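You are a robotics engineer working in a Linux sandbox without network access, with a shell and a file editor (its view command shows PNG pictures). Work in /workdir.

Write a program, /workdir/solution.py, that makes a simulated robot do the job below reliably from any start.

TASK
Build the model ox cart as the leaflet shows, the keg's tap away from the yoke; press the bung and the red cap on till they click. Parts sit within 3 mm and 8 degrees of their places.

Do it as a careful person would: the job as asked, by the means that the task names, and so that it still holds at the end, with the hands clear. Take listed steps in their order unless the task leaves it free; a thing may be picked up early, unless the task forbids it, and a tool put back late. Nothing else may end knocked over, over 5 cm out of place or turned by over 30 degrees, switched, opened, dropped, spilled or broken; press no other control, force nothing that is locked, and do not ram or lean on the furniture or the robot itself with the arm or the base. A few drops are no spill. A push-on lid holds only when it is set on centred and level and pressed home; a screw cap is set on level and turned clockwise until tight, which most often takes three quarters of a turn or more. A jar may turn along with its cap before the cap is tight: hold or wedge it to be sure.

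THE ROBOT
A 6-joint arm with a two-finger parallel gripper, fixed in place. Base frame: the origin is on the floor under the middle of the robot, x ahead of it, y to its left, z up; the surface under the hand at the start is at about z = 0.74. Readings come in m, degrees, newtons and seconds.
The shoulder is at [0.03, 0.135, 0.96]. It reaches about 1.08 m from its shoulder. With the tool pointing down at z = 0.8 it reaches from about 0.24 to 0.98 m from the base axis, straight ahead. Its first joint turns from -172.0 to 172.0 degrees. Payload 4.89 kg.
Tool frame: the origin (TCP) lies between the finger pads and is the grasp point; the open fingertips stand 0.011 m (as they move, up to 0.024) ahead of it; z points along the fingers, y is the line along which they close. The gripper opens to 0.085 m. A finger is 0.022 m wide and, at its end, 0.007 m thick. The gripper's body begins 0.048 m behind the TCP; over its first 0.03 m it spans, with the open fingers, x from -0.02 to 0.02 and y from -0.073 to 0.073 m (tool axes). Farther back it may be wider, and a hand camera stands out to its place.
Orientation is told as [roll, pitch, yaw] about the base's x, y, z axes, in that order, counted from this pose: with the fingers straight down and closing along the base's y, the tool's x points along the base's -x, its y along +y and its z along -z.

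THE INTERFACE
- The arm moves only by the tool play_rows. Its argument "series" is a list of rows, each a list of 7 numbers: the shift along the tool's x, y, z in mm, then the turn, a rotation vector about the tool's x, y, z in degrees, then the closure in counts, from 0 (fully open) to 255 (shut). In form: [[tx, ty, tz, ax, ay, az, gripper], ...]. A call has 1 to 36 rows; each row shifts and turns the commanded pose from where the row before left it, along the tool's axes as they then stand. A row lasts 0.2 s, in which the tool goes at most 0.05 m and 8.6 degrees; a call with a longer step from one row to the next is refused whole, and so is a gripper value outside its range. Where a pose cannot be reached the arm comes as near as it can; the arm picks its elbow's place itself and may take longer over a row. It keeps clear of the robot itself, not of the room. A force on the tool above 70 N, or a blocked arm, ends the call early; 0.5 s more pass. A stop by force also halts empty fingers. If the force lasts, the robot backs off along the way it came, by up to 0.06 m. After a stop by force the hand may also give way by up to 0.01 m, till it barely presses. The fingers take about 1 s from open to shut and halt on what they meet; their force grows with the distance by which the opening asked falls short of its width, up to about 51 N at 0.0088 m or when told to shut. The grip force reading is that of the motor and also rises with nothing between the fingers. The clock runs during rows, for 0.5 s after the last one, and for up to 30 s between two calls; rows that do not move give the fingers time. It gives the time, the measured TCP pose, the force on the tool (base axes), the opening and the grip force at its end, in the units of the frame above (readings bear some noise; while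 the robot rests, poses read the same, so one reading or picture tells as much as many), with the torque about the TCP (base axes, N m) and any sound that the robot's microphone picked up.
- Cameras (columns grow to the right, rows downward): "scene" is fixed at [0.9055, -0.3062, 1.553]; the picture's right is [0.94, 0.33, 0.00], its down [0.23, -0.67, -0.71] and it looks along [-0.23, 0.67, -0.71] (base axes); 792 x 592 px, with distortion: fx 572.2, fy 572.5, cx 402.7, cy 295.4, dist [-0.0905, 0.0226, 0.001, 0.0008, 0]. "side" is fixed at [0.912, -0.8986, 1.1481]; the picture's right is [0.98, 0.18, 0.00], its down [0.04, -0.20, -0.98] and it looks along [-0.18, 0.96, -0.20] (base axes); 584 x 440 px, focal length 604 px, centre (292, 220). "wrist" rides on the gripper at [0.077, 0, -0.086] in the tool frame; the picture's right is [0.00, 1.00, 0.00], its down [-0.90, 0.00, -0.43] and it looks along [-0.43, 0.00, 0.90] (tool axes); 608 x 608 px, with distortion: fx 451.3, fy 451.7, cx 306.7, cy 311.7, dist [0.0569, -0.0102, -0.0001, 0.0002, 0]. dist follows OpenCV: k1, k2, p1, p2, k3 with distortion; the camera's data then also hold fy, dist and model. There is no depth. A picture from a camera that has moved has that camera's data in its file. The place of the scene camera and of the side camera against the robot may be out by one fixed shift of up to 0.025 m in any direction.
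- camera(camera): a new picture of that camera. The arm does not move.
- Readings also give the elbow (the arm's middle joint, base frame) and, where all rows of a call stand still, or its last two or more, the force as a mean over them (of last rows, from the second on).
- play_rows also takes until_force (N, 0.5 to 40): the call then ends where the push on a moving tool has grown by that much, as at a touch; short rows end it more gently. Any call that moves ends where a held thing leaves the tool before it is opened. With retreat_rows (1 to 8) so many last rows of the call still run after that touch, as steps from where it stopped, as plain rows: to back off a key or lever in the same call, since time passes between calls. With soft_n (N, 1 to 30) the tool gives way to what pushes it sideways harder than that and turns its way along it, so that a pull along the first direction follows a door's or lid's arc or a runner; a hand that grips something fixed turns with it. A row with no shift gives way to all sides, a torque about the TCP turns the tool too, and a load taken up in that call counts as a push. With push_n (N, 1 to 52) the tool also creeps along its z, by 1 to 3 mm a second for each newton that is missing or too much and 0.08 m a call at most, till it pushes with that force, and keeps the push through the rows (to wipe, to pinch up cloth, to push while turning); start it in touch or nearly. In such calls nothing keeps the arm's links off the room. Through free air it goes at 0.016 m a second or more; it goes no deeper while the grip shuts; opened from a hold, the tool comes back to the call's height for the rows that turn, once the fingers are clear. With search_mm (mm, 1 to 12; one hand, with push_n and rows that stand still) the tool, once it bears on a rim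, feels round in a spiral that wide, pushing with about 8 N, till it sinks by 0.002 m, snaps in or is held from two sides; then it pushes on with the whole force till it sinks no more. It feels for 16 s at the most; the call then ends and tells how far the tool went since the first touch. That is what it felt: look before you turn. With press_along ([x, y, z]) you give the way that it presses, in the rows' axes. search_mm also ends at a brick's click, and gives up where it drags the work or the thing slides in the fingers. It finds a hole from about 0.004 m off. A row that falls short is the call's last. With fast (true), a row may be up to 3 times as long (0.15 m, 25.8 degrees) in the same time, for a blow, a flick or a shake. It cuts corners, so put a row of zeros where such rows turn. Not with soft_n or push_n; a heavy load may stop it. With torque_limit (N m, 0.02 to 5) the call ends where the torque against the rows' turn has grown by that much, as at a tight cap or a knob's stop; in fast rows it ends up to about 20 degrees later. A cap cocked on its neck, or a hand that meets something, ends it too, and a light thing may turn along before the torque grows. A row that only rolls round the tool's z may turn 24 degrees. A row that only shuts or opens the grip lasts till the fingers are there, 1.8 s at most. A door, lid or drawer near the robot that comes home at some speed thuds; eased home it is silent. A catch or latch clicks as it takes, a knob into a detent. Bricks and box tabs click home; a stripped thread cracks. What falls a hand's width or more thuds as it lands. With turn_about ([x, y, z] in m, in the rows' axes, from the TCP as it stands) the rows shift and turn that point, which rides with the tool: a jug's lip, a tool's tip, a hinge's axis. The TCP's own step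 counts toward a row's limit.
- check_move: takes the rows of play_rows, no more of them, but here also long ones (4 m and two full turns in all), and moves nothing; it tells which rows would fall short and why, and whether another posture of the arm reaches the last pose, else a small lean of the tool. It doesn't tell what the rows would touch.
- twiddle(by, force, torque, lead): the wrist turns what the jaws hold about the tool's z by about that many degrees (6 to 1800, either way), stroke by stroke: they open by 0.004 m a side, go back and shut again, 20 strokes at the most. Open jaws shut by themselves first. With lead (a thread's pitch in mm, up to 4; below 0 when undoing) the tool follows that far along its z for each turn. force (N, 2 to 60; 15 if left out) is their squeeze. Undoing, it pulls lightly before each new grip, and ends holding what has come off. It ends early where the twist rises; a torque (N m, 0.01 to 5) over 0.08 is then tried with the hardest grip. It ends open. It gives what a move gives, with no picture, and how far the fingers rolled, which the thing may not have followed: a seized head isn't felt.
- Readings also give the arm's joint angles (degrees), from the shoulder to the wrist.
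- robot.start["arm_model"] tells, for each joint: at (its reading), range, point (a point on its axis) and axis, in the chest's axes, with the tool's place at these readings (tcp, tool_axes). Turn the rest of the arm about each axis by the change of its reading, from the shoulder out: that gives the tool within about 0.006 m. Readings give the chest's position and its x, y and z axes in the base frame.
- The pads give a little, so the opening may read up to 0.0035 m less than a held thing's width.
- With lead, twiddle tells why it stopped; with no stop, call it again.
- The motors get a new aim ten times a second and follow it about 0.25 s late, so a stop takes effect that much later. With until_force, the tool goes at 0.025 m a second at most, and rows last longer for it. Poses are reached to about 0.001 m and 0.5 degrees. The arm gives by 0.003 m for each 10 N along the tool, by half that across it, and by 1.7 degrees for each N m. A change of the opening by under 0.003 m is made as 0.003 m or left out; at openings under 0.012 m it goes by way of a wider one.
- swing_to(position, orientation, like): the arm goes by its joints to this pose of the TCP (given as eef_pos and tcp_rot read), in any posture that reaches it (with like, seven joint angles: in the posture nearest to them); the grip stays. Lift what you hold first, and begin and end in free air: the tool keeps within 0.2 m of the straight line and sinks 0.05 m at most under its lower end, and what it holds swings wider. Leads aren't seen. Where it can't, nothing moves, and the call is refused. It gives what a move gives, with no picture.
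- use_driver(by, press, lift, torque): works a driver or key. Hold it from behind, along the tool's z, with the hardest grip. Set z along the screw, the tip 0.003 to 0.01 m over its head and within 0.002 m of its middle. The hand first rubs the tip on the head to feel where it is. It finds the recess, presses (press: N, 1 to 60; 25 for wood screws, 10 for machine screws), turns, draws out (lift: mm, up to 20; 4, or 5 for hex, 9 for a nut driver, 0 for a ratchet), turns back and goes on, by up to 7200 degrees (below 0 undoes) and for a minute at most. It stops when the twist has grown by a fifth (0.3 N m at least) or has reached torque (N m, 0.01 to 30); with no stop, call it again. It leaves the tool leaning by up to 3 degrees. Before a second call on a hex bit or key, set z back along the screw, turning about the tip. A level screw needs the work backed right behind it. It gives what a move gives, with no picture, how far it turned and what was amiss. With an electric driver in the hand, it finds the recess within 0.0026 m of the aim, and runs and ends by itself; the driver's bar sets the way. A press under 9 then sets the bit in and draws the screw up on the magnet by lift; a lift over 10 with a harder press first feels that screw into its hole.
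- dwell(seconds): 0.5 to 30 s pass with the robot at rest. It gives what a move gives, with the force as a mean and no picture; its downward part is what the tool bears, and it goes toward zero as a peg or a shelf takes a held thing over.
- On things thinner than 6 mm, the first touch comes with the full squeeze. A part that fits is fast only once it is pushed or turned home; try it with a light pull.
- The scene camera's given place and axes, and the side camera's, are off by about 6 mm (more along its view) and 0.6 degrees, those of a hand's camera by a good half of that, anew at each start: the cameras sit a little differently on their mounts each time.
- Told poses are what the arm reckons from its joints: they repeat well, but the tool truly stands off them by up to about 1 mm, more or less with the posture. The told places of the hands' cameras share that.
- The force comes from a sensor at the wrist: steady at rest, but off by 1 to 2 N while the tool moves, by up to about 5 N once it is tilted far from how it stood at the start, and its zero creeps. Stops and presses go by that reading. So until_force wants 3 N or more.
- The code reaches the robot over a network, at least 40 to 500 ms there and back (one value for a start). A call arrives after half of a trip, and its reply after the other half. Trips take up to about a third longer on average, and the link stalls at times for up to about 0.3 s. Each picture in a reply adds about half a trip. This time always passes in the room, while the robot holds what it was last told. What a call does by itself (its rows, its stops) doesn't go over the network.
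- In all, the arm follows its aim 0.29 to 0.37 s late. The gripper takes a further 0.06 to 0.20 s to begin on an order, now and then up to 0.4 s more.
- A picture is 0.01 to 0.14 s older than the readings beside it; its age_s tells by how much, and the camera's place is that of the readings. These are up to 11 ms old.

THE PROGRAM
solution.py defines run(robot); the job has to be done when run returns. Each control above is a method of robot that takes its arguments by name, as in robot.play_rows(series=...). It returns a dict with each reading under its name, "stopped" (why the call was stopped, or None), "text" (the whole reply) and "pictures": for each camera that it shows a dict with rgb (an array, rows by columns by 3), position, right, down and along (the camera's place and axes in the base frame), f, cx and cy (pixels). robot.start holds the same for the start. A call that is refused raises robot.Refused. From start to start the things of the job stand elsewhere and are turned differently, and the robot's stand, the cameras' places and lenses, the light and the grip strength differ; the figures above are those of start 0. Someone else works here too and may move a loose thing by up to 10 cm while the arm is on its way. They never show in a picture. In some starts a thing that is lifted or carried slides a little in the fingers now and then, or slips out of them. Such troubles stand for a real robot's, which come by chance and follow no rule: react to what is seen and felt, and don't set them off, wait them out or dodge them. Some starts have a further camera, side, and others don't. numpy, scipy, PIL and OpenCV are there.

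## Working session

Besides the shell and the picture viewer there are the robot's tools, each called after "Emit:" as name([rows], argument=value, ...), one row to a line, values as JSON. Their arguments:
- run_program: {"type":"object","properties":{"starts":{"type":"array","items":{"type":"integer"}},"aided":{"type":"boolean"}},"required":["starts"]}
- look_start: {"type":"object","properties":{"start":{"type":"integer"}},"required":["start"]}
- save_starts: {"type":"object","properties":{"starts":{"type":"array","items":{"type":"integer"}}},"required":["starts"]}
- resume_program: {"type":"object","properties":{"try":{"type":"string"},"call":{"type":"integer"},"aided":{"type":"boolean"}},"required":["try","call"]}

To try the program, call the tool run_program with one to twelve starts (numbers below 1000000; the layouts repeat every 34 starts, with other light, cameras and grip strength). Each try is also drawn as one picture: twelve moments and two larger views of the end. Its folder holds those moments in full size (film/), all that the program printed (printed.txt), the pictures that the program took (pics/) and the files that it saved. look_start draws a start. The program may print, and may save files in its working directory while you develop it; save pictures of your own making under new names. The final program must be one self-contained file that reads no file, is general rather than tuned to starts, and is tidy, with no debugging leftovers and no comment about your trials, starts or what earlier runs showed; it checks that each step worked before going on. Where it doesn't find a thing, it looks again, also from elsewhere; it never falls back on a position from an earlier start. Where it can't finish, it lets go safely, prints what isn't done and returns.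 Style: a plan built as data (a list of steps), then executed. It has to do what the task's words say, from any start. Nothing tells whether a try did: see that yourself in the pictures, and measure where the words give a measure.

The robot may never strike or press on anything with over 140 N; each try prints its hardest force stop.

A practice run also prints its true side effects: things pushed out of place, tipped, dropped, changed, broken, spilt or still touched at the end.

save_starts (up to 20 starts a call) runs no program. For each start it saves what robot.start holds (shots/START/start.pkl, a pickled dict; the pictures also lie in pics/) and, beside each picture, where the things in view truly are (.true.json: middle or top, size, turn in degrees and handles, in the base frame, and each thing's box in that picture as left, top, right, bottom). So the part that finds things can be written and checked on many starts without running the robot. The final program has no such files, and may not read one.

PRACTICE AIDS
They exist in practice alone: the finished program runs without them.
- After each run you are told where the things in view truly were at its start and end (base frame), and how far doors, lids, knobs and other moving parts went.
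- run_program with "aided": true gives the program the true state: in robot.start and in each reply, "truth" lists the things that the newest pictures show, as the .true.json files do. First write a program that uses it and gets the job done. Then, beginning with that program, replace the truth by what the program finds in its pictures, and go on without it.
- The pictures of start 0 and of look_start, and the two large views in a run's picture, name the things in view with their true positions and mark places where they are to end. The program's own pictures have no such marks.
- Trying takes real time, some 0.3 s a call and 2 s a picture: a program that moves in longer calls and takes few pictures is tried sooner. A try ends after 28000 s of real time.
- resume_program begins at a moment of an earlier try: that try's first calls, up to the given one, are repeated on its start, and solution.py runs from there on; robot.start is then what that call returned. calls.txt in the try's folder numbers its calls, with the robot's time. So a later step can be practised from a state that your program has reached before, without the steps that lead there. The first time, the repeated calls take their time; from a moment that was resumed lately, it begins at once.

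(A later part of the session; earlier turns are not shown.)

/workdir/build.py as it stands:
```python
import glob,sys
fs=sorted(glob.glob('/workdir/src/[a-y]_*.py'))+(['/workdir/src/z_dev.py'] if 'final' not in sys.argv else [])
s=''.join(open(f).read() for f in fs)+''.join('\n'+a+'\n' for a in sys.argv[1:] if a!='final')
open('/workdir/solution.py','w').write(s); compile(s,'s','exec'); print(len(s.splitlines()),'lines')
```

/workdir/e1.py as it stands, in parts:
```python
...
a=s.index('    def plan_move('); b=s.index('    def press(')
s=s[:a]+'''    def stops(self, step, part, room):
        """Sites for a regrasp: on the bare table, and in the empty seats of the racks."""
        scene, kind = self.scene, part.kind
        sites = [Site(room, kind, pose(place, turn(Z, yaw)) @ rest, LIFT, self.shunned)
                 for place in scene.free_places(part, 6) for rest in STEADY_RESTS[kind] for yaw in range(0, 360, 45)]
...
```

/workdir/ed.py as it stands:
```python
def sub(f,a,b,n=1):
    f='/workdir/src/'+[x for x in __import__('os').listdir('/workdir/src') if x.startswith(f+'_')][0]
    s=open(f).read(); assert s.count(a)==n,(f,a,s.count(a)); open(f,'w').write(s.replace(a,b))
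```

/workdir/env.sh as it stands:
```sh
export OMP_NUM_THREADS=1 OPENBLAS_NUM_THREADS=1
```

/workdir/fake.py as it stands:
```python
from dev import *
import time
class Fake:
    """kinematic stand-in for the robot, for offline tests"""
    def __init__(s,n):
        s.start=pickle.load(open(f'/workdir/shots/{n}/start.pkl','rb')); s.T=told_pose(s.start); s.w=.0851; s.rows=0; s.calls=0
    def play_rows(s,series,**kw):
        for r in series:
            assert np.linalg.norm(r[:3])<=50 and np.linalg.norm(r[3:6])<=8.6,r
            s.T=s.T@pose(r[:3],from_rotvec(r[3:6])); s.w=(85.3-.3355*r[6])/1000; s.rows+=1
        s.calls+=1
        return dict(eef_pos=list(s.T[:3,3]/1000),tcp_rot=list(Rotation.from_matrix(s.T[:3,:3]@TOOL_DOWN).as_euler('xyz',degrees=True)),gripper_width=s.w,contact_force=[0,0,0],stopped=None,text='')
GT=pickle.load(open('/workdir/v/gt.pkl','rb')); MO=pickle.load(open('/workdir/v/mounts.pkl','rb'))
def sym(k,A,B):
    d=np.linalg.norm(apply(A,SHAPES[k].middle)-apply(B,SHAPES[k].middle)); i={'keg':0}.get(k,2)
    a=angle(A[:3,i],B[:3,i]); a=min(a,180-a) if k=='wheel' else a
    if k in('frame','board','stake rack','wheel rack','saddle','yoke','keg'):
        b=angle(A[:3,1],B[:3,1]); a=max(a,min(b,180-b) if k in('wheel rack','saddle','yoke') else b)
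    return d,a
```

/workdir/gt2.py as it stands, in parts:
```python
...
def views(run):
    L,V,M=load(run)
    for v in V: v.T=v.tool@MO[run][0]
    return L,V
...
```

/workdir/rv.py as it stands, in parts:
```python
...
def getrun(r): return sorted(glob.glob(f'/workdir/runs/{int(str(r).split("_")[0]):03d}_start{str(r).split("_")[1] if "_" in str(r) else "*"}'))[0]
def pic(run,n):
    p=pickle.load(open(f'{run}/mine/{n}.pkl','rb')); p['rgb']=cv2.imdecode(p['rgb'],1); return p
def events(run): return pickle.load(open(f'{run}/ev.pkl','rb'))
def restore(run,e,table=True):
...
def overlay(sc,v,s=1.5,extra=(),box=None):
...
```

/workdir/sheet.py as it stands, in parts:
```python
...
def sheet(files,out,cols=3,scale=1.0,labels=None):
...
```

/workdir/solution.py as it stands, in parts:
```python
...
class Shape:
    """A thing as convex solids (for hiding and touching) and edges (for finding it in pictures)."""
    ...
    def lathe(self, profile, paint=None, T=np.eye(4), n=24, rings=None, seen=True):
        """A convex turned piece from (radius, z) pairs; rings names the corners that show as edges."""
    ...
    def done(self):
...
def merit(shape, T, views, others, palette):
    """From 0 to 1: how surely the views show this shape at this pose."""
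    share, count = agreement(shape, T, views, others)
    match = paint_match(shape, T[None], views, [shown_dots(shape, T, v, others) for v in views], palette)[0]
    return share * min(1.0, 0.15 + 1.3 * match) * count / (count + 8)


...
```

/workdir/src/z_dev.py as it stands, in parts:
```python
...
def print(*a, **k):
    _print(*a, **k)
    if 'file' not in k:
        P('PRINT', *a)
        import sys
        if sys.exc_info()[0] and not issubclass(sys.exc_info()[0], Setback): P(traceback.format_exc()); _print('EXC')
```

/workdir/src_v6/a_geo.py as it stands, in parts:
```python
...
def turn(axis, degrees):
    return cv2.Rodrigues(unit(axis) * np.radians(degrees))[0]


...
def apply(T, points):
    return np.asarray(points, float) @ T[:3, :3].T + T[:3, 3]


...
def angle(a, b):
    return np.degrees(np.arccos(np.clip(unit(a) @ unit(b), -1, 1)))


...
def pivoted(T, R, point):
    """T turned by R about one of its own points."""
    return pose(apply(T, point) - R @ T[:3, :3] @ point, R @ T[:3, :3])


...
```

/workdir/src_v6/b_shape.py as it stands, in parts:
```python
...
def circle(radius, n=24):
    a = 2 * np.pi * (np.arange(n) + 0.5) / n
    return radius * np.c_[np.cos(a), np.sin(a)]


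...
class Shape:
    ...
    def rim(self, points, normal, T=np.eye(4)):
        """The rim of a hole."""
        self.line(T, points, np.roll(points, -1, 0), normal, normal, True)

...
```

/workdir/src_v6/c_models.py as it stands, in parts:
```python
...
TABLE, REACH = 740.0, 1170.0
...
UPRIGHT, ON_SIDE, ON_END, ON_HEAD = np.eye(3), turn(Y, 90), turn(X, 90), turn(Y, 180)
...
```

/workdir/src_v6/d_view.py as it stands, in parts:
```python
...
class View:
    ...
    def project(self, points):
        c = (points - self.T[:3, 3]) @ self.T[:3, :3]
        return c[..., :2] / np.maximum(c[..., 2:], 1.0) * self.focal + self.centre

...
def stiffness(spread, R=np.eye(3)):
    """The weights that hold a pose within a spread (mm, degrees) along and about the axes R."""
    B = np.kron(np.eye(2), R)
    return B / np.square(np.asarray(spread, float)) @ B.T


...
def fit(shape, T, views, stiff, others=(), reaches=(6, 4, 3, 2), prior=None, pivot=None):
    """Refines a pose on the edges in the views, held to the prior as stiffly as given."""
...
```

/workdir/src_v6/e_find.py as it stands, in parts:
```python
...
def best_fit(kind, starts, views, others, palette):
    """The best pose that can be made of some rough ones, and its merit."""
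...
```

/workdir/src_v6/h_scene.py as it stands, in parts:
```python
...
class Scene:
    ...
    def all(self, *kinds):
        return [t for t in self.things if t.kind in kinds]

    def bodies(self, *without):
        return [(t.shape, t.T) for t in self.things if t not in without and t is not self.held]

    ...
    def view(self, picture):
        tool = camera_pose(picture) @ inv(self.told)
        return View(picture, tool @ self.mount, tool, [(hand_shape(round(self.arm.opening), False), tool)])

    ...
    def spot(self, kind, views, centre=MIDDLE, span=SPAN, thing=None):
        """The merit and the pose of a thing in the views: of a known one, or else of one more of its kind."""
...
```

View /workdir/v/a.png

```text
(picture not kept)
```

```bash
cd /workdir && cat src/e_find.py
```

```text
# ---------------------------------------------------------------- finding things

def tint(rgb):
    c = np.log(rgb + 6.0)
    return np.stack([c[..., 0] - c[..., 1], c[..., 1] - c[..., 2], c.mean(-1)], -1)


def palette_from(views):
    """For each pixel code, the chance of each paint. The commonest colour at table height is the table's."""
    tints = []
    for view in views:
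        uv = np.mgrid[4:view.size[0]:8, 4:view.size[1]:8].reshape(2, -1).T
        reach = np.linalg.norm(view.on_level(uv, TABLE)[:, :2], axis=1)
        uv = uv[(reach > 550) & (reach < 900)]
        tints.append(tint(view.image[uv[:, 1], uv[:, 0]] / FINE))
    tints = np.concatenate(tints)
    table = np.median(tints, 0)
    for _ in range(12):
        weight = np.exp(-0.5 * (((tints - table) / (0.03, 0.03, 0.3)) ** 2).sum(1))
        table = weight @ tints / weight.sum()
    colours = tint(np.mgrid[2:256:4, 2:256:4, 2:256:4].reshape(3, -1).T) - table
    chances = np.zeros((len(colours), len(TINTS)), np.float32)
    for number, paint in enumerate(PAINTS):
        for share, (mean, spread, (a, b, c)) in zip((2, 0.5) if paint == "table" else (1, 0.7), TINTS[paint]):
            C = np.outer(spread, spread) * np.array([[1, a, b], [a, 1, c], [b, c, 1]])
            far = (((colours - mean) @ np.linalg.inv(C)) * (colours - mean)).sum(1)
            chances[:, number] += share * (1 + far / 8) ** -5.5 / np.sqrt(np.linalg.det(C))
    chances /= chances.sum(1, keepdims=True) + 0.3
    browns = [PAINTS.index("bed"), PAINTS.index("dark")]
    chances[:, browns] += 0.6 * chances[:, browns[::-1]]
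    chances[:, PAINTS.index("white")] = np.interp(colours[:, 1], (-0.4, -0.28, -0.16, -0.02), (0, 1, 1, 0))
    return chances


def shown_dots(shape, T, view, others):
    """Which of a shape's painted points a view shows."""
    points = apply(T, shape.dots + 0.5 * shape.normals)
    use = (unit(view.T[:3, 3] - points) * (shape.normals @ T[:3, :3].T)).sum(1) > 0.3
    use[use] = view.sees(points[use], [(shape, T), *others])
    return use


def paint_match(shape, poses, views, shown, palette):
    """For each pose, how well the colours in the views fit a shape's paints."""
    total = np.zeros(len(poses))
    for view, use in zip(views, shown):
        points = shape.dots[use] @ poses[:, :3, :3].transpose(0, 2, 1) + poses[:, None, :3, 3]
        uv = (view.project(points) + 0.5).clip(0, view.size - 1).astype(int)
        total += palette[view.code(uv), shape.paint[use]].sum(1)
    return total / max(1, np.sum(shown))


def settle(shape, T, views, others, palette, spread, seed=0):
    """Moves a rough pose, by about the spread (mm, degrees), to where the colours fit best."""
    chance = np.random.default_rng(seed)
    for scale in (1.0, 0.5):
        shown = [shown_dots(shape, T, v, others) for v in views]
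        centre, width = np.zeros(6), scale * np.array(spread, float)
        for _ in range(5):
            steps = centre + width * chance.standard_normal((48, 6))
            poses = np.tile(np.eye(4), (len(steps), 1, 1))
            poses[:, :3, :3] = Rotation.from_rotvec(steps[:, 3:], degrees=True).as_matrix() @ T[:3, :3]
            poses[:, :3, 3] = apply(T, shape.middle) + steps[:, :3] - poses[:, :3, :3] @ shape.middle
            value = paint_match(shape, poses, views, shown, palette) - 0.002 * ((steps / spread) ** 2).sum(1)
            best = steps[np.argsort(-value)[:8]]
            centre, width = best.mean(0), 0.7 * best.std(0) + 0.35 * width
        T = shifted(pivoted(T, from_rotvec(centre[3:]), shape.middle), centre[:3])
    return T


def merit(shape, T, views, others, palette):
    """From 0 to 1: how surely the views show this shape at this pose."""
    share, count = agreement(shape, T, views, others)
    match = paint_match(shape, T[None], views, [shown_dots(shape, T, v, others) for v in views], palette)[0]
    return share * min(1.0, 0.15 + 1.3 * match) * count / (count + 8)


@functools.cache
def stencils(kind, fallen):
    """For each way to rest: its pose, points on top with their paints, and points just outside the outline."""
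    shape, found = SHAPES[kind], []
    for rest in RESTS[kind][:2 if kind == "keg" else None] + ODD_RESTS.get(kind, []) * fallen:
        top = np.flatnonzero((shape.normals @ rest[2, :3] > 0.5)
                             & ~shape.hides(shape.dots + 0.5 * shape.normals, apply(inv(rest), 1e4 * Z)))
        top = top[np.linspace(0, len(top) - 1, min(len(top), 36)).astype(int)]
        corners = apply(rest, shape.corners)
        ring = (corners[:, None, :2] + circle(3 + shape.radius / 12, 8)).reshape(-1, 2)
        ring = ring[np.resize(ConvexHull(ring).vertices, len(ConvexHull(ring).vertices) + 1)]
        walked = np.r_[0, np.cumsum(np.linalg.norm(np.diff(ring, axis=0), axis=1))]
        stops = np.linspace(0, walked[-1], 20, endpoint=False)
        halo = np.c_[(*(np.interp(stops, walked, c) for c in ring.T), np.full(20, min(12, corners[:, 2].mean())))]
        if kind == "hem":
            halo = np.repeat(halo[halo[:, 1] < 8], 2, 0)
        found.append((rest, apply(rest, shape.dots[top]), shape.paint[top], halo))
    return found


def footholds(xy, fixtures):
    """The level places at these points where something could lie: on the table or on top of a fixture."""
    found = []
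    for level in (0, 7, 14.6, 18, 28, 104):
        points = np.c_[xy, np.full(len(xy), TABLE + level)]
        below, above = (gaps(points + dz * Z, fixtures, 2) for dz in (-3, 3.5))
        found.append(points[((below < 0) | (level == 0)) & (above > 0)])
    return np.concatenate(found)


def guesses(kind, views, others, fixtures, palette, centre, span, fallen=False):
    """Rough poses within span of a centre at which the views show a thing's paints, unexplained by other things.

    A thing that may have fallen is also looked for in odd poses.
    """
    shape = SHAPES[kind]
    paints = np.unique(shape.paint)
    cell = np.clip(shape.radius / 20, 2, 5)
    count = int(2 * (span + 1.5 * shape.radius + 20) / cell)
    corner = centre[:2] - cell * count / 2
    tall = [(s, T) for s, T in others if not any(s is f for f, _ in fixtures)]
    images, chances = [], (150 * palette[:, paints]).astype(np.uint8)
    for view in views:
        seen = ~view.covered([*view.blockers, *tall])
        fresh = seen & ~view.covered(fixtures, [PAINTS[p] for p in paints])
        images.append(np.dstack([chances[view.code()] * fresh[..., None], seen * np.uint8(150)]))

    @functools.cache
    def layer(level):
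        total = np.zeros((count, count, len(paints) + 1), np.uint16)
        for view, image in zip(views, images):
            total += view.from_above(image, np.r_[corner, TABLE + 6 * level], cell, count)
        return (total[..., :-1] * (np.float32(150) / (total[..., -1:] + 60))).astype(np.uint8).reshape(-1, len(paints)).T.copy()

    def rate(places, yaws):
        rates = np.zeros((len(yaws), len(places)), np.float32)
        cells = np.round((places[:, :2] - corner) / cell).astype(int) @ (1, count)
        steps = np.array([np.round((points @ turn(Z, yaw).T)[:, :2] / cell).astype(int) @ (1, count) for yaw in yaws])
        for ground in np.unique(places[:, 2]):
            on = np.flatnonzero(places[:, 2] == ground)
            levels = np.round((points[:, 2] + ground - TABLE) / 6).astype(int)
            rates[:, on] = sum(np.float32(w / 150) * layer(level)[c].take(cells[on] + step[:, None], mode="clip")
                               for w, level, c, step in zip(weights, levels, channels, steps.T))
        return rates

    ticks = np.arange(-span, span + 1, 2 * cell)
    grid = np.stack(np.meshgrid(ticks, ticks), -1).reshape(-1, 2) + centre[:2]
    wanted = (np.linalg.norm(grid - centre[:2], axis=1) <= span + cell) & (np.linalg.norm(grid, axis=1) < REACH + shape.radius)
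    places = footholds(grid[wanted], fixtures)
    found = []
    for rest, dots, paint, halo in stencils(kind, fallen):
        points, weights = np.r_[dots, halo], np.r_[np.full(len(dots), 1 / len(dots)), np.full(len(halo), -0.7 / len(halo))]
        channels = np.searchsorted(paints, np.r_[paint, np.full(len(halo), np.bincount(paint).argmax())])
        inner, outer = np.sort(np.linalg.norm(halo[:, :2], axis=1))[[0, -1]]
        likely = places[rate(places, (0, 45, 90, 135)).max(0) > 0.03]
        yaws = np.arange(0, 360, 10.0)
        rates = rate(likely, yaws)
        for _ in range(6):
            if not rates.size or rates.max() < 0.08:
                break
            i, j = np.unravel_index(rates.argmax(), rates.shape)
            close = np.linalg.norm(likely - likely[j], axis=1) < 0.7 * outer
            alike = np.abs((yaws - yaws[i] + 180) % 360 - 180) < (50 if outer > 1.2 * inner else 181)
            rates[np.ix_(alike, close)] = -1
            fine = likely[j] + cell * np.array([(x, y, 0) for x in range(-3, 4) for y in range(-3, 4)])
            turns = yaws[i] + np.arange(-8, 9, 2)
            finer = rate(fine, turns)
            i, j = np.unravel_index(finer.argmax(), finer.shape)
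            found.append((finer.max(), pose(fine[j], turn(Z, turns[i])) @ rest))
    found.sort(key=lambda f: -f[0])
    return [T for value, T in found[:16 if fallen else 8] if value > 0.5 * found[0][0]]


def keg_turned_right(T, views, others, palette):
    """The keg's body looks alike all round and from both ends: its tap and bung hole tell how it lies."""
    trials = []
    for end, roll in itertools.product((0, 180), np.arange(0, 360, 15)):
        U = T @ pose(R=turn(Z, end) @ turn(X, roll))
        U = fit(SHAPES["fittings"], U, views, stiffness((0.3, 0.3, 0.3, 8, 0.3, 0.3), U[:3, :3]), others, (6, 3), None, 0 * X)
        trials.append((merit(SHAPES["fittings"], U, views, others, palette), U))
    return fit(SHAPES["keg"], max(trials, key=lambda t: t[0])[1], views, stiffness((2, 2, 2, 3, 3, 3)), others, (3, 2))


def best_outlined(shape, T, poses, views, others):
    """Of many poses near T, the one whose edges the views show best."""
    traces = [Trace(shape, T, view, others) for view in views]
    return poses[np.argmax(sum(t.support(poses) for t in traces if len(t.uv)))]


def outlines_on(fixture, kind, views):
    """Rough poses on top of a fixture, by edges alone: for a part that has the fixture's colour."""
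    shape, T = fixture
    grid = np.mgrid[shape.lo[0]:shape.hi[0]:2.5, shape.lo[1]:shape.hi[1]:2.5, :1].reshape(3, -1).T
    places, found = footholds(apply(T, grid)[:, :2], [fixture]), []
    for level in set(places[:, 2]) - {TABLE}:
        on = places[places[:, 2] == level]
        for rest, yaw in itertools.product(RESTS[kind], range(0, 360, 20)):
            if abs(rest[2, 2]) < 0.5 or not yaw:
                poses = np.array([pose(place, turn(Z, yaw)) for place in on]) @ rest
                found.append(best_outlined(SHAPES[kind], pose(on.mean(0), turn(Z, yaw)) @ rest, poses, views, ()))
    return found


def leaflet_at(hem, views, others, palette):
    """How well the views show a leaflet that stands at a hem, with its print or its back to the robot, and its pose."""
    shape, found = SHAPES["leaflet"], []
    steps = np.array([pose((x, y, 0), turn(Z, a)) for x in range(-90, 91, 5) for y in range(-18, 19, 4) for a in range(-3, 4)])
    strip = np.array([(x, y, 1.66 * y) for x in range(-200, 201, 8) for y in range(10, 60, 6)])
    for printed, side in ((True, np.eye(4)), (False, pose(190 * Y, turn(Z, 180)))):
        T = best_outlined(shape, hem @ side, hem @ steps @ side, views, others)
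        T = fit(shape, T, views, stiffness((8, 8, 0.1, 0.02, 0.02, 3)), others)
        points = apply(T @ inv(side), strip)
        codes = np.concatenate([v.code(v.project(points[v.sees(points, others)]).astype(int)) for v in views])
        inked = palette[codes, PAINTS.index("dark")].sum() > 0.07 * len(codes)
        share, count = agreement(shape, T, views, others)
        found.append((share * count / (count + 60) - 0.2 * (inked != printed), T))
    return max(found, key=lambda f: f[0])


def best_fit(kind, starts, views, others, palette):
    """The best pose that can be made of some rough ones, and its merit."""
    shape, fixture = SHAPES[kind], SHAPES[kind].radius > 80

    def refined(T, spread, seed=None):
        near = [v for v in views if v.inside(v.project(apply(T, shape.middle)), -0.6 * shape.radius)]
        if seed is not None:
            T = settle(shape, T, near, others, palette, spread, seed)
        T = fit(shape, T, near, stiffness(np.maximum(spread, (0, 0, 1, 0, 0, 0))), others)
        return merit(shape, T, near, others, palette), T, near

    level = (8, 8, 0.1, 0.02, 0.02, 6) if fixture else (3, 3, 0.1, 0.5, 0.5, 8)
    seeds = [0] if fixture else [None, 0]
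    trials = [refined(T, level, seed) for T in starts for seed in seeds]
    trials.sort(key=lambda t: -t[0])
    if not trials:
        return 0.0, None
    if fixture:
        steps = np.array([shifted(pivoted(np.eye(4), turn(Z, a), shape.middle), (x, y, 0))
                          for x in range(-18, 19, 3) for y in range(-18, 19, 3) for a in np.arange(-10.5, 11, 1.5)])
        trials += [refined(best_outlined(shape, T, T @ steps, near, others), level) for _, T, near in trials[:3]]
    else:
        for seed, (_, T, _) in enumerate([trials[0]] + trials[:4]):
            value, T, near = refined(T, (3, 3, 4, 10, 10, 8), seed or None)
            trials.append((value - 0.03, T, near))
    value, T, near = max(trials, key=lambda t: t[0])
    if kind == "keg" and value > 0.3:
        T = keg_turned_right(T, near, others, palette)
        value = merit(shape, T, near, others, palette)
    return value, T
```

```bash
cd /workdir && . ./env.sh; sed -n '/^def cap_shape/,/^$/p;/^def bung_shape/,/^$/p;/^def pin_shape/,/^$/p' src/c_models.py; sed -n 168,222p src/c_models.py; cat > t50.py <<'E'
from rv import *
run=getrun('23_24')
for e in events(run):
    if e['tag']=='spot' and e['kind']=='cap' and e['n']<4 and e['pic']>90:
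        b,sc=restore(run,e); views=[sc.view(pic(run,i)) for i in range(e['pic']-e['n']+1,e['pic']+1)]
        cap=sc.all('cap')[0]; S=cap.shape; others=sc.bodies(cap); T=e['T']
        U=pivoted(T,turn(T[:3,0],180),S.middle)
        out=[]
        for st in (T,U):
            v,V=best_fit('cap',[st],views,others,sc.palette); out.append((round(v,2),round(angle(V[:3,2],Z)),(apply(V,S.corners)[:,2].min()-TABLE).round(1)))
        print(e['pic'],out)
E
python t50.py
```

```text
def cap_shape():
    s = Shape()
    s.lathe([(9, 0), (9, 12), (8.2, 15.4), (5.8, 18.1), (2.3, 19.7), (0.5, 20)], "red")
    return s.done()

    return s.done()


SHAPES = {
    "frame": frame_shape(), "wheel rack": wheel_rack_shape(), "stake rack": stake_rack_shape(),
    "board": board_shape(), "leaflet": leaflet_shape(), "hem": hem_shape(),
    "wheel": wheel_shape(), "saddle": saddle_shape(),
    "keg": keg_shape(True), "fittings": keg_shape(False), "yoke": yoke_shape(), "cap": cap_shape(),
    "pin": peg_shape([(6.5, 0), (6.5, 18), (4.2, 20)], [(1.1, -22), (2.75, -18), (2.75, 0)], "brass"),
    "bung": peg_shape([(9, 0), (9, 15), (7, 17)], [(4.3, -8), (5.75, -6), (5.75, 0)], "dark"),
    "stake": peg_shape([(6.5, 0), (6, 71), (4.1, 75)], [(3, -12), (4.5, -10), (4.5, 0)], "pale"),
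}

# Where the racks hold things upright.
SEATS = {
    "wheel": [("wheel rack", lying(Y, at=(0, y, 65))) for y in (-38, 38)],
    "stake": [("stake rack", pose((x, y, 28))) for x, y in RACK_HOLES],
    "pin": [("stake rack", pose((110, y, 28))) for y in (-25, 25)],
    "saddle": [("board", pose((x, -48, 18))) for x in (-185, -135)],
    "bung": [("board", pose((-60, 50, 18)))],
    "yoke": [("board", pose((0, 0, 52)))],
}
RACKS = {"board": "yoke", "stake rack": "stake", "wheel rack": "wheel"}


def stocked(rack):
    """A rack together with the parts that come in it."""
    s = Shape()
    for shape, T in [(SHAPES[rack], np.eye(4))] + [(SHAPES[RACKS[rack]], T) for _, T in SEATS[RACKS[rack]]]:
        for solid, paint in zip(shape.solids, shape.paints):
            s.solid(solid, paint, T)
        s.line(T, *np.split(shape.edges[:, :12], 4, 1), shape.edges[:, 12])
    return s.done()


SHAPES.update({"full " + rack: stocked(rack) for rack in RACKS})


def resting(kind, *turns):
    """Poses in which a thing lies on level ground, with its middle over the origin."""
    shape = SHAPES[kind]
    return [pose(-R @ shape.middle * (1, 1, 0) - (shape.corners @ R[2]).min() * Z, R) for R in turns]


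UPRIGHT, ON_SIDE, ON_END, ON_HEAD = np.eye(3), turn(Y, 90), turn(X, 90), turn(Y, 180)
RESTS = {kind: resting(kind, *turns) for kind, turns in {
    **{kind: [UPRIGHT] for kind in SHAPES},
    "wheel": [UPRIGHT, ON_SIDE], "pin": [ON_SIDE], "bung": [ON_SIDE, ON_HEAD, UPRIGHT], "stake": [ON_SIDE],
    "cap": [UPRIGHT, ON_SIDE], "saddle": [UPRIGHT, ON_SIDE, ON_END, ON_HEAD], "yoke": [ON_SIDE, ON_END, ON_HEAD, UPRIGHT],
    "keg": [ON_SIDE] + [turn(X, roll) for roll in np.arange(0, 360, 22.5)]}.items()}
# How a part that has fallen may also stand, or lean on something.
ODD_RESTS = {kind: resting(kind, *[turn(Y, tilt) for tilt in tilts]) for kind, tilts in {
    "wheel": (20, 45, 70), "pin": (0, 45, 135, 180), "stake": (0, 30, 60, 120, 150, 180),
    "cap": (180,), "saddle": (45, 135), "yoke": (45, 135)}.items()}
STEADY_RESTS = {kind: rests[:-1] if kind in ("bung", "yoke") else rests for kind, rests in RESTS.items()}
96 [(np.float64(0.87), 2, np.float64(-2.0)), (np.float64(0.68), 176, np.float64(-7.5))]
99 [(np.float64(0.65), 99, np.float64(-2.5)), (np.float64(0.39), 96, np.float64(2.8))]
101 [(np.float64(0.54), 94, np.float64(-2.0)), (np.float64(0.48), 90, np.float64(-0.6))]
117 [(np.float64(0.62), 87, np.float64(-2.3)), (np.float64(0.41), 114, np.float64(-0.4))]
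121 [(np.float64(0.74), 5, np.float64(2.6)), (np.float64(0.82), 179, np.float64(-2.1))]
129 [(np.float64(0.8), 2, np.float64(3.5)), (np.float64(0.84), 177, np.float64(-2.0))]
137 [(np.float64(0.74), 4, np.float64(2.7)), (np.float64(0.77), 178, np.float64(-2.4))]
157 [(np.float64(0.91), 90, np.float64(-1.6)), (np.float64(0.48), 99, np.float64(-2.2))]
161 [(np.float64(0.89), 90, np.float64(-2.2)), (np.float64(0.57), 88, np.float64(-2.2))]
```

```bash
cd /workdir && . ./env.sh; sed -n 1,204p src/b_shape.py | grep -v "^$" | sed -n 1,150p; cat > t51.py <<'E'
from rv import *
# crops round a kind: run kind pics
run=getrun(sys.argv[1]); kind=sys.argv[2]; E=events(run); ims=[]; names=[]
for n in map(int,sys.argv[3:]):
    m=min([e['pic'] for e in E if e['pic']>=n] or [E[-1]['pic']]); e=[e for e in E if e['pic']==m][-1]
    b,sc=restore(run,e); v=sc.view(pic(run,n)); t=sc.all(kind)[0]
    if e['tag']=='spot' and e['T'] is not None: t.T=e['T']
    u=v.project(t.middle if t is not sc.held else apply(v.tool@sc.in_hand,t.shape.middle)).astype(int).clip(45,562); box=(u[0]-45,u[1]-45,u[0]+45,u[1]+45)
    ims.append(overlay(sc,v,2.5,box=box)[:224,:224]); names.append(str(n))
sheet(ims,'v/a.png',5,1,names)
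E
python t51.py 23_24 cap 95 96 98 99 100 101 102 116 117 118
```

```text
# ---------------------------------------------------------------- shapes
# Each paint's tint against the table's, in the light and in shade: the means, spreads and correlations of
# log R/G, log G/B and log brightness.
TINTS = {
    "table": [((0.00, 0.00, -0.05), (0.025, 0.025, 0.22), (0.7, -0.2, 0.0)),
              ((-0.03, -0.06, -0.46), (0.022, 0.025, 0.2), (0.6, 0.2, 0.2))],
    "white": [((-0.14, -0.18, 0.1), (0.025, 0.03, 0.35), (0.7, -0.1, -0.1))],
    "blue": [((-0.45, -0.37, -0.1), (0.09, 0.045, 0.3), (0.8, 0.2, 0.2)),
             ((-0.4, -0.33, -0.95), (0.15, 0.09, 0.26), (0.85, 0.6, 0.6))],
    "bed": [((0.26, 0.00, -0.23), (0.07, 0.06, 0.22), (0.85, -0.4, -0.2)),
            ((0.27, 0.03, -1.0), (0.12, 0.13, 0.43), (0.9, -0.6, -0.5))],
    "dark": [((0.15, -0.08, -0.6), (0.08, 0.06, 0.3), (0.8, -0.6, -0.4)),
             ((0.34, 0.12, -1.47), (0.17, 0.17, 0.37), (0.8, -0.6, -0.3))],
    "iron": [((-0.04, -0.11, -0.89), (0.07, 0.09, 0.3), (0.85, -0.1, 0.0)),
             ((-0.07, -0.17, -1.08), (0.055, 0.045, 0.28), (0.7, -0.4, -0.2))],
    "pale": [((-0.04, 0.06, 0.2), (0.042, 0.045, 0.22), (0.8, -0.5, -0.4)),
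             ((-0.01, 0.09, -0.38), (0.04, 0.042, 0.26), (0.7, -0.1, 0.1))],
    "oak": [((0.14, 0.28, -0.15), (0.042, 0.093, 0.25), (0.8, -0.5, -0.4)),
            ((0.17, 0.29, -0.79), (0.065, 0.12, 0.36), (0.9, -0.5, -0.5))],
    "brass": [((0.11, 0.48, -0.65), (0.07, 0.185, 0.4), (0.7, -0.75, -0.7)),
              ((0.21, 0.64, -1.13), (0.09, 0.22, 0.24), (0.6, -0.6, -0.5))],
    "red": [((0.8, -0.11, -0.45), (0.15, 0.055, 0.25), (0.4, -0.75, -0.5)),
            ((0.71, 0.03, -1.06), (0.18, 0.09, 0.28), (-0.1, -0.2, -0.4))],
}
PAINTS = list(TINTS)
def lying(z, y=Z, at=(0, 0, 0)):
    """A pose for a primitive whose own z axis runs along z."""
    return pose(at, axes(z, y))
def circle(radius, n=24):
    a = 2 * np.pi * (np.arange(n) + 0.5) / n
    return radius * np.c_[np.cos(a), np.sin(a)]
def rectangle(x0, x1, y0, y1):
    return np.array([[x0, y0], [x1, y0], [x1, y1], [x0, y1]], float)
def mirrored(half):
    """An anticlockwise outline from its right half, given from the bottom up."""
    half = np.array(half, float)
    return np.r_[half, half[::-1] * [-1, 1]]
def creases(hull):
    """Points along the edges of a convex solid, a few millimetres apart."""
    found = [hull.points[hull.vertices]]
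    for face, (corners, neighbours) in enumerate(zip(hull.simplices, hull.neighbors)):
        for k, other in enumerate(neighbours):
            if other > face and hull.equations[face, :3] @ hull.equations[other, :3] < 0.9999:
                a, b = hull.points[np.delete(corners, k)]
                found.append(np.linspace(a, b, int(np.linalg.norm(b - a) / 4) + 2)[1:-1])
    found = np.concatenate(found)
    return found[np.unique(np.round(found / 2.5), axis=0, return_index=True)[1]]
def speckle(hull, spacing):
    """Points strewn evenly over the faces of a convex solid, with their normals."""
    a, b, c = hull.points[hull.simplices].transpose(1, 0, 2)
    areas = np.cumsum(np.linalg.norm(np.cross(b - a, c - a), axis=1) / 2)
    face = np.searchsorted(areas, np.arange(0.5 * spacing ** 2, areas[-1], spacing ** 2))
    u, v = (np.arange(len(face))[:, None] * step % 1 for step in (0.7549, 0.5698))
    u, v = np.where(u + v > 1, 1 - u, u), np.where(u + v > 1, 1 - v, v)
    return np.c_[a[face] + u * (b - a)[face] + v * (c - a)[face], hull.equations[face, :3]]
class Shape:
    """A thing as convex solids (for hiding and touching) and edges (for finding it in pictures)."""
    def __init__(self):
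        self.solids, self.paints, self.lines = [], [], []
    def solid(self, points, paint=None, T=np.eye(4)):
        self.solids.append(apply(T, points))
        self.paints.append(paint)
    def line(self, T, a, b, n1, n2, sharp):
        """Edges from a to b between faces with normals n1 and n2. Unless sharp they show only in outline."""
        R = T[:3, :3]
        n1, n2 = (np.broadcast_to(n, np.shape(a)) @ R.T for n in (n1, n2))
        self.lines.append(np.c_[apply(T, a), apply(T, b), n1, n2, np.broadcast_to(sharp, len(a))])
    def prism(self, outline, lo, hi, paint=None, T=np.eye(4), seen=True):
        outline = np.array(outline, float)
        low, high = (np.c_[outline, np.full(len(outline), z)] for z in (lo, hi))
        side = unit(np.cross(np.roll(low, -1, 0) - low, Z))
        before = np.roll(side, 1, 0)
        if seen:
            self.line(T, low, np.roll(low, -1, 0), side, -Z, True)
            self.line(T, high, np.roll(high, -1, 0), side, Z, True)
            self.line(T, low, high, before, side, (before * side).sum(1) < 0.85)
        pieces = [outline]
        if np.cross(before, side)[:, 2].min() < -1e-6:
            pieces, after, xs = [], np.roll(outline, -1, 0), np.unique(outline[:, 0])
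            for x0, x1 in zip(xs, xs[1:]):
                spans = [(a, b) for a, b in zip(outline, after) if min(a[0], b[0]) <= x0 and max(a[0], b[0]) >= x1]
                pieces.append([(x, a[1] + (b[1] - a[1]) * (x - a[0]) / (b[0] - a[0]))
                               for a, b in spans for x in (x0, x1)])
        for piece in pieces:
            self.solid([(x, y, z) for x, y in piece for z in (lo, hi)], paint, T)
    def box(self, x, y, z, paint=None, T=np.eye(4), seen=True):
        self.prism(rectangle(*x, *y), *z, paint, T, seen)
    def lathe(self, profile, paint=None, T=np.eye(4), n=24, rings=None, seen=True):
        """A convex turned piece from (radius, z) pairs; rings names the corners that show as edges."""
        profile = np.array(profile, float)
        hoops = [np.c_[circle(r, n), np.full(n, z)] for r, z in profile]
        self.solid(np.concatenate([h[::2] for h in hoops]), paint, T)
        if not seen:
            return
        out = unit(np.c_[circle(1, n) + np.roll(circle(1, n), -1, 0), np.zeros(n)])
        normals = [unit(dz * out - dr * Z) for dr, dz in np.diff(profile, axis=0)]
        normals = [np.tile(-Z, (n, 1))] + normals + [np.tile(Z, (n, 1))]
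        for i, hoop in enumerate(hoops):
            sharp = normals[i][0] @ normals[i + 1][0] < 0.5 if rings is None else i in rings
            self.line(T, hoop, np.roll(hoop, -1, 0), normals[i], normals[i + 1], sharp)
            if i:
                self.line(T, hoops[i - 1], hoop, normals[i], np.roll(normals[i], 1, 0), False)
    def rim(self, points, normal, T=np.eye(4)):
        """The rim of a hole."""
        self.line(T, points, np.roll(points, -1, 0), normal, normal, True)
    def opening(self, outline, z, T=np.eye(4)):
        self.rim(np.c_[outline, np.full(len(outline), z)], Z, T)
    def bore(self, radius, x, y, barrel, T):
        """The rim of a hole down z into a barrel of that radius which lies along x."""
        xy = circle(radius, 16)
        points = np.c_[xy + (x, y), np.sqrt(barrel ** 2 - xy[:, 1] ** 2)]
        self.rim(points, unit((points - (0, y, 0)) * (0, 1, 1)), T)
    def done(self):
        self.edges = np.concatenate(self.lines) if self.lines else np.zeros((0, 13))
        hulls = [ConvexHull(s) for s in self.solids]
        faces = [np.unique(np.round(h.equations, 4), axis=0) for h in hulls]
        self.planes = np.concatenate(faces).astype(np.float32)
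        self.first = np.cumsum([0] + [len(f) for f in faces[:-1]])
        self.corners = np.concatenate(self.solids)
        self.lo, self.hi = self.corners.min(0), self.corners.max(0)
        self.middle = (self.lo + self.hi) / 2
        self.radius = np.linalg.norm(self.corners - self.middle, axis=1).max()
        self.cloud = np.concatenate([creases(h) for h in hulls])
        spacing = np.sqrt(sum(h.area for h in hulls) / 600)
        dots = [speckle(h, spacing) for h in hulls]
        paints = np.repeat([PAINTS.index(p) if p else -1 for p in self.paints], [len(d) for d in dots])
        dots = np.concatenate(dots)
        bare = (self.distance(dots[:, :3] + 0.3 * dots[:, 3:]) > 0) & (paints >= 0)
        self.dots, self.normals, self.paint = dots[bare, :3], dots[bare, 3:], paints[bare]
        return self
    def repaint(self, paint, where):
        self.paint[where(*self.dots.T)] = PAINTS.index(paint)
        return self
    def distance(self, points):
        """A lower bound of each point's distance, below zero inside."""
        d = points.astype(np.float32) @ self.planes[:, :3].T + self.planes[:, 3]
        return np.maximum.reduceat(d, self.first, 1).min(1)
    def hides(self, points, eye, grown=-0.25):
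        """Which points this shape hides from the eye."""
        hidden = np.zeros(len(points), bool)
        way = unit(eye - points)
        near = np.linalg.norm(np.cross(way, self.middle - points), axis=1) < self.radius + abs(grown)
        if near.any():
            height = points[near].astype(np.float32) @ self.planes[:, :3].T + (self.planes[:, 3] - np.float32(grown))
            rate = way[near].astype(np.float32) @ self.planes[:, :3].T + np.float32(1e-9)
            reach = -height / rate
            enter = np.maximum.reduceat(np.where(rate < 0, reach, 0), self.first, 1)
            leave = np.minimum.reduceat(np.where(rate > 0, reach, 1e4), self.first, 1)
            far = np.linalg.norm(eye - points[near], axis=1)[:, None]
            hidden[near] = ((leave > np.maximum(enter, 0) + 0.2) & (enter < far)).any(1)
```

View /workdir/v/a.png

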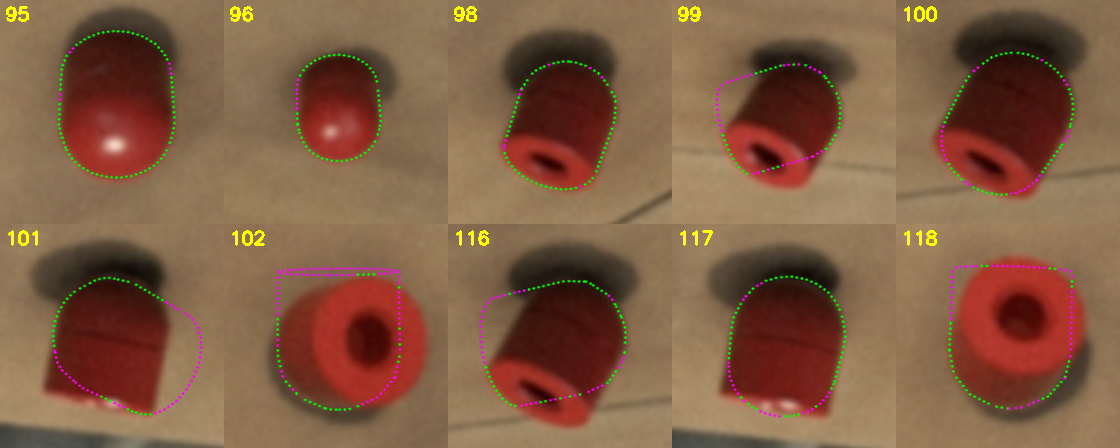

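```bash
cd /workdir && . ./env.sh; cat > e9.py <<'E'
from ed import sub
sub('c','''(2.3, 19.7), (0.5, 20)], "red")
''','''(2.3, 19.7), (0.5, 20)], "red")
    s.rim(np.c_[circle(3.8, 16), np.zeros(16)], -Z)
''')
sub('c','''"cap": [UPRIGHT, ON_SIDE], "saddle"''','''"cap": [UPRIGHT, ON_SIDE, ON_HEAD], "saddle"''')
sub('c','''"cap": (180,), "saddle"''','''"cap": (130, 155), "saddle"''')
sub('c','''if kind in ("bung", "yoke") else''','''if kind in ("bung", "cap", "yoke") else''')
E
python e9.py; python build.py; cat > t50.py <<'E'
from rv import *
ims=[];names=[]
for r in sys.argv[1:]:
  run=getrun(r); E=events(run)
  for k,e in enumerate(E):
    if e['tag']=='spot' and e['kind']=='cap' and e['n']<4 and e['pic']>30:
        b,sc=restore(run,e); views=[sc.view(pic(run,i)) for i in range(e['pic']-e['n']+1,e['pic']+1)]
        cap=sc.all('cap')[0]; S=cap.shape; cap.doubted=r=='23_24' and e['pic'] in (99,101,117,157)
        v,V=sc.spot('cap',views,cap.middle,125,cap)
        print(r,e['pic'],round(v,2),round(angle(V[:3,2],Z)),(apply(V,S.corners)[:,2].min()-TABLE).round(1),'was',round(angle(e['T'][:3,2],Z)))
        cap.T=V; w=views[0]; u=w.project(cap.middle).astype(int).clip(45,562); ims.append(overlay(sc,w,2,box=(u[0]-45,u[1]-45,u[0]+45,u[1]+45))[:180,:180]); names.append(str(e['pic']))
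sheet(ims[:12],'v/a.png',6,1,names)
E
python t50.py 23_24 23_9 23_3 23_5 23_29 23_33 23_35 22_19 22_23 22_25
```

```text
2319 lines
23_24 96 0.86 0 -1.6 was 2
23_24 99 0.78 155 -2.1 was 99
23_24 101 0.8 155 -2.0 was 90
23_24 117 0.8 155 -2.0 was 87
23_24 121 0.74 180 -2.2 was 5
23_24 129 0.8 1 3.7 was 1
23_24 137 0.74 179 -2.4 was 4
23_24 157 0.9 88 -1.7 was 90
23_24 161 0.86 89 -2.3 was 90
23_9 104 0.91 0 0.1 was 0
23_3 107 0.95 0 18.7 was 0
23_5 101 0.79 4 0.4 was 1
23_29 93 0.9 0 1.3 was 0
23_33 99 0.91 1 -0.1 was 0
23_35 88 0.91 1 0.1 was 1
22_19 144 0.92 0 17.6 was 0
22_23 104 0.91 0 -0.1 was 0
22_25 89 0.92 52 11.9 was 48
```

View /workdir/v/a.png

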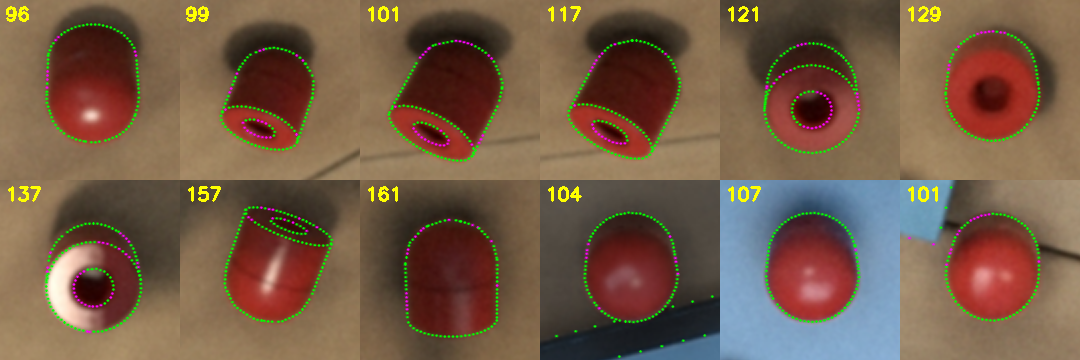

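```bash
cd /workdir && . ./env.sh; sed -n '/^def agreement/,/^$/p' src/d_view.py; cat > t52.py <<'E'
from rv import *
import solution as so
def mk(r):
    s=Shape(); s.lathe([(9, 0), (9, 12), (8.2, 15.4), (5.8, 18.1), (2.3, 19.7), (0.5, 20)], "red"); s.rim(np.c_[circle(r, 16), np.zeros(16)], -Z); return s.done()
for r,pics in (('23_24',(96,99,121,129,137,157,161)),('23_5',(101,)),('23_9',(104,)),('23_29',(93,))):
  run=getrun(r); E=events(run)
  for e in E:
    if e['tag']=='spot' and e['kind']=='cap' and e['pic'] in pics:
        b,sc=restore(run,e); views=[sc.view(pic(run,i)) for i in range(e['pic']-e['n']+1,e['pic']+1)]
        cap=sc.all('cap')[0]; cap.doubted=e['pic']==99; v,T=sc.spot('cap',views,cap.middle,125,cap); out=[]
        for rad in (3.0,3.2,3.4,3.6,3.8):
            S=mk(rad); row=[]
            for st in (T,pivoted(T,turn(T[:3,0],180),S.middle)):
                U=fit(S,st,views,stiffness((3,3,4,10,10,8)),sc.bodies(cap)); row.append((round(angle(U[:3,2],Z)),round(float(merit(S,U,views,sc.bodies(cap),sc.palette)),2)))
            out.append(row)
        print(r,e['pic'],' | '.join(f'{a[0]}:{a[1]} {c[0]}:{c[1]}' for a,c in out))
E
python t52.py
```

```text
def agreement(shape, T, views, others=()):
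    """The share of a shape's visible edges that the views show, and how many edge points were looked at."""
    traces = [Trace(shape, T, v, others).search(2) for v in views]
    hits = np.concatenate([[]] + [(np.abs(t.offset) < t.slack) * np.clip((t.contrast - 0.03) / 0.07, 0, 1) for t in traces])
    return (hits.mean() if len(hits) else 0.0), len(hits)
23_24 96 2:0.88 172:0.34 | 2:0.88 171:0.32 | 2:0.88 173:0.34 | 2:0.88 173:0.36 | 2:0.88 174:0.33
23_24 99 155:0.85 18:0.46 | 154:0.83 18:0.46 | 154:0.81 18:0.46 | 155:0.81 18:0.46 | 154:0.8 18:0.46
23_24 121 179:0.74 8:0.34 | 179:0.74 8:0.34 | 178:0.75 8:0.34 | 178:0.73 8:0.34 | 178:0.71 8:0.34
23_24 129 2:0.82 169:0.42 | 2:0.82 173:0.4 | 2:0.82 173:0.5 | 2:0.82 172:0.39 | 2:0.82 170:0.38
23_24 137 178:0.74 8:0.48 | 178:0.74 8:0.48 | 178:0.76 8:0.48 | 178:0.77 8:0.48 | 178:0.72 8:0.48
23_24 157 90:0.91 81:0.42 | 90:0.91 81:0.42 | 90:0.89 81:0.42 | 90:0.89 81:0.42 | 90:0.89 81:0.42
23_24 161 89:0.89 87:0.38 | 89:0.89 87:0.4 | 89:0.88 87:0.39 | 89:0.87 87:0.37 | 89:0.87 86:0.39
23_5 101 2:0.82 171:0.4 | 2:0.82 171:0.42 | 2:0.82 171:0.42 | 2:0.82 171:0.42 | 2:0.82 172:0.44
23_9 104 1:0.92 173:0.33 | 1:0.92 174:0.32 | 1:0.92 173:0.36 | 1:0.92 173:0.37 | 1:0.92 173:0.33
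23_29 93 1:0.9 177:0.34 | 1:0.9 176:0.35 | 1:0.9 176:0.33 | 1:0.9 175:0.35 | 1:0.9 175:0.35
```

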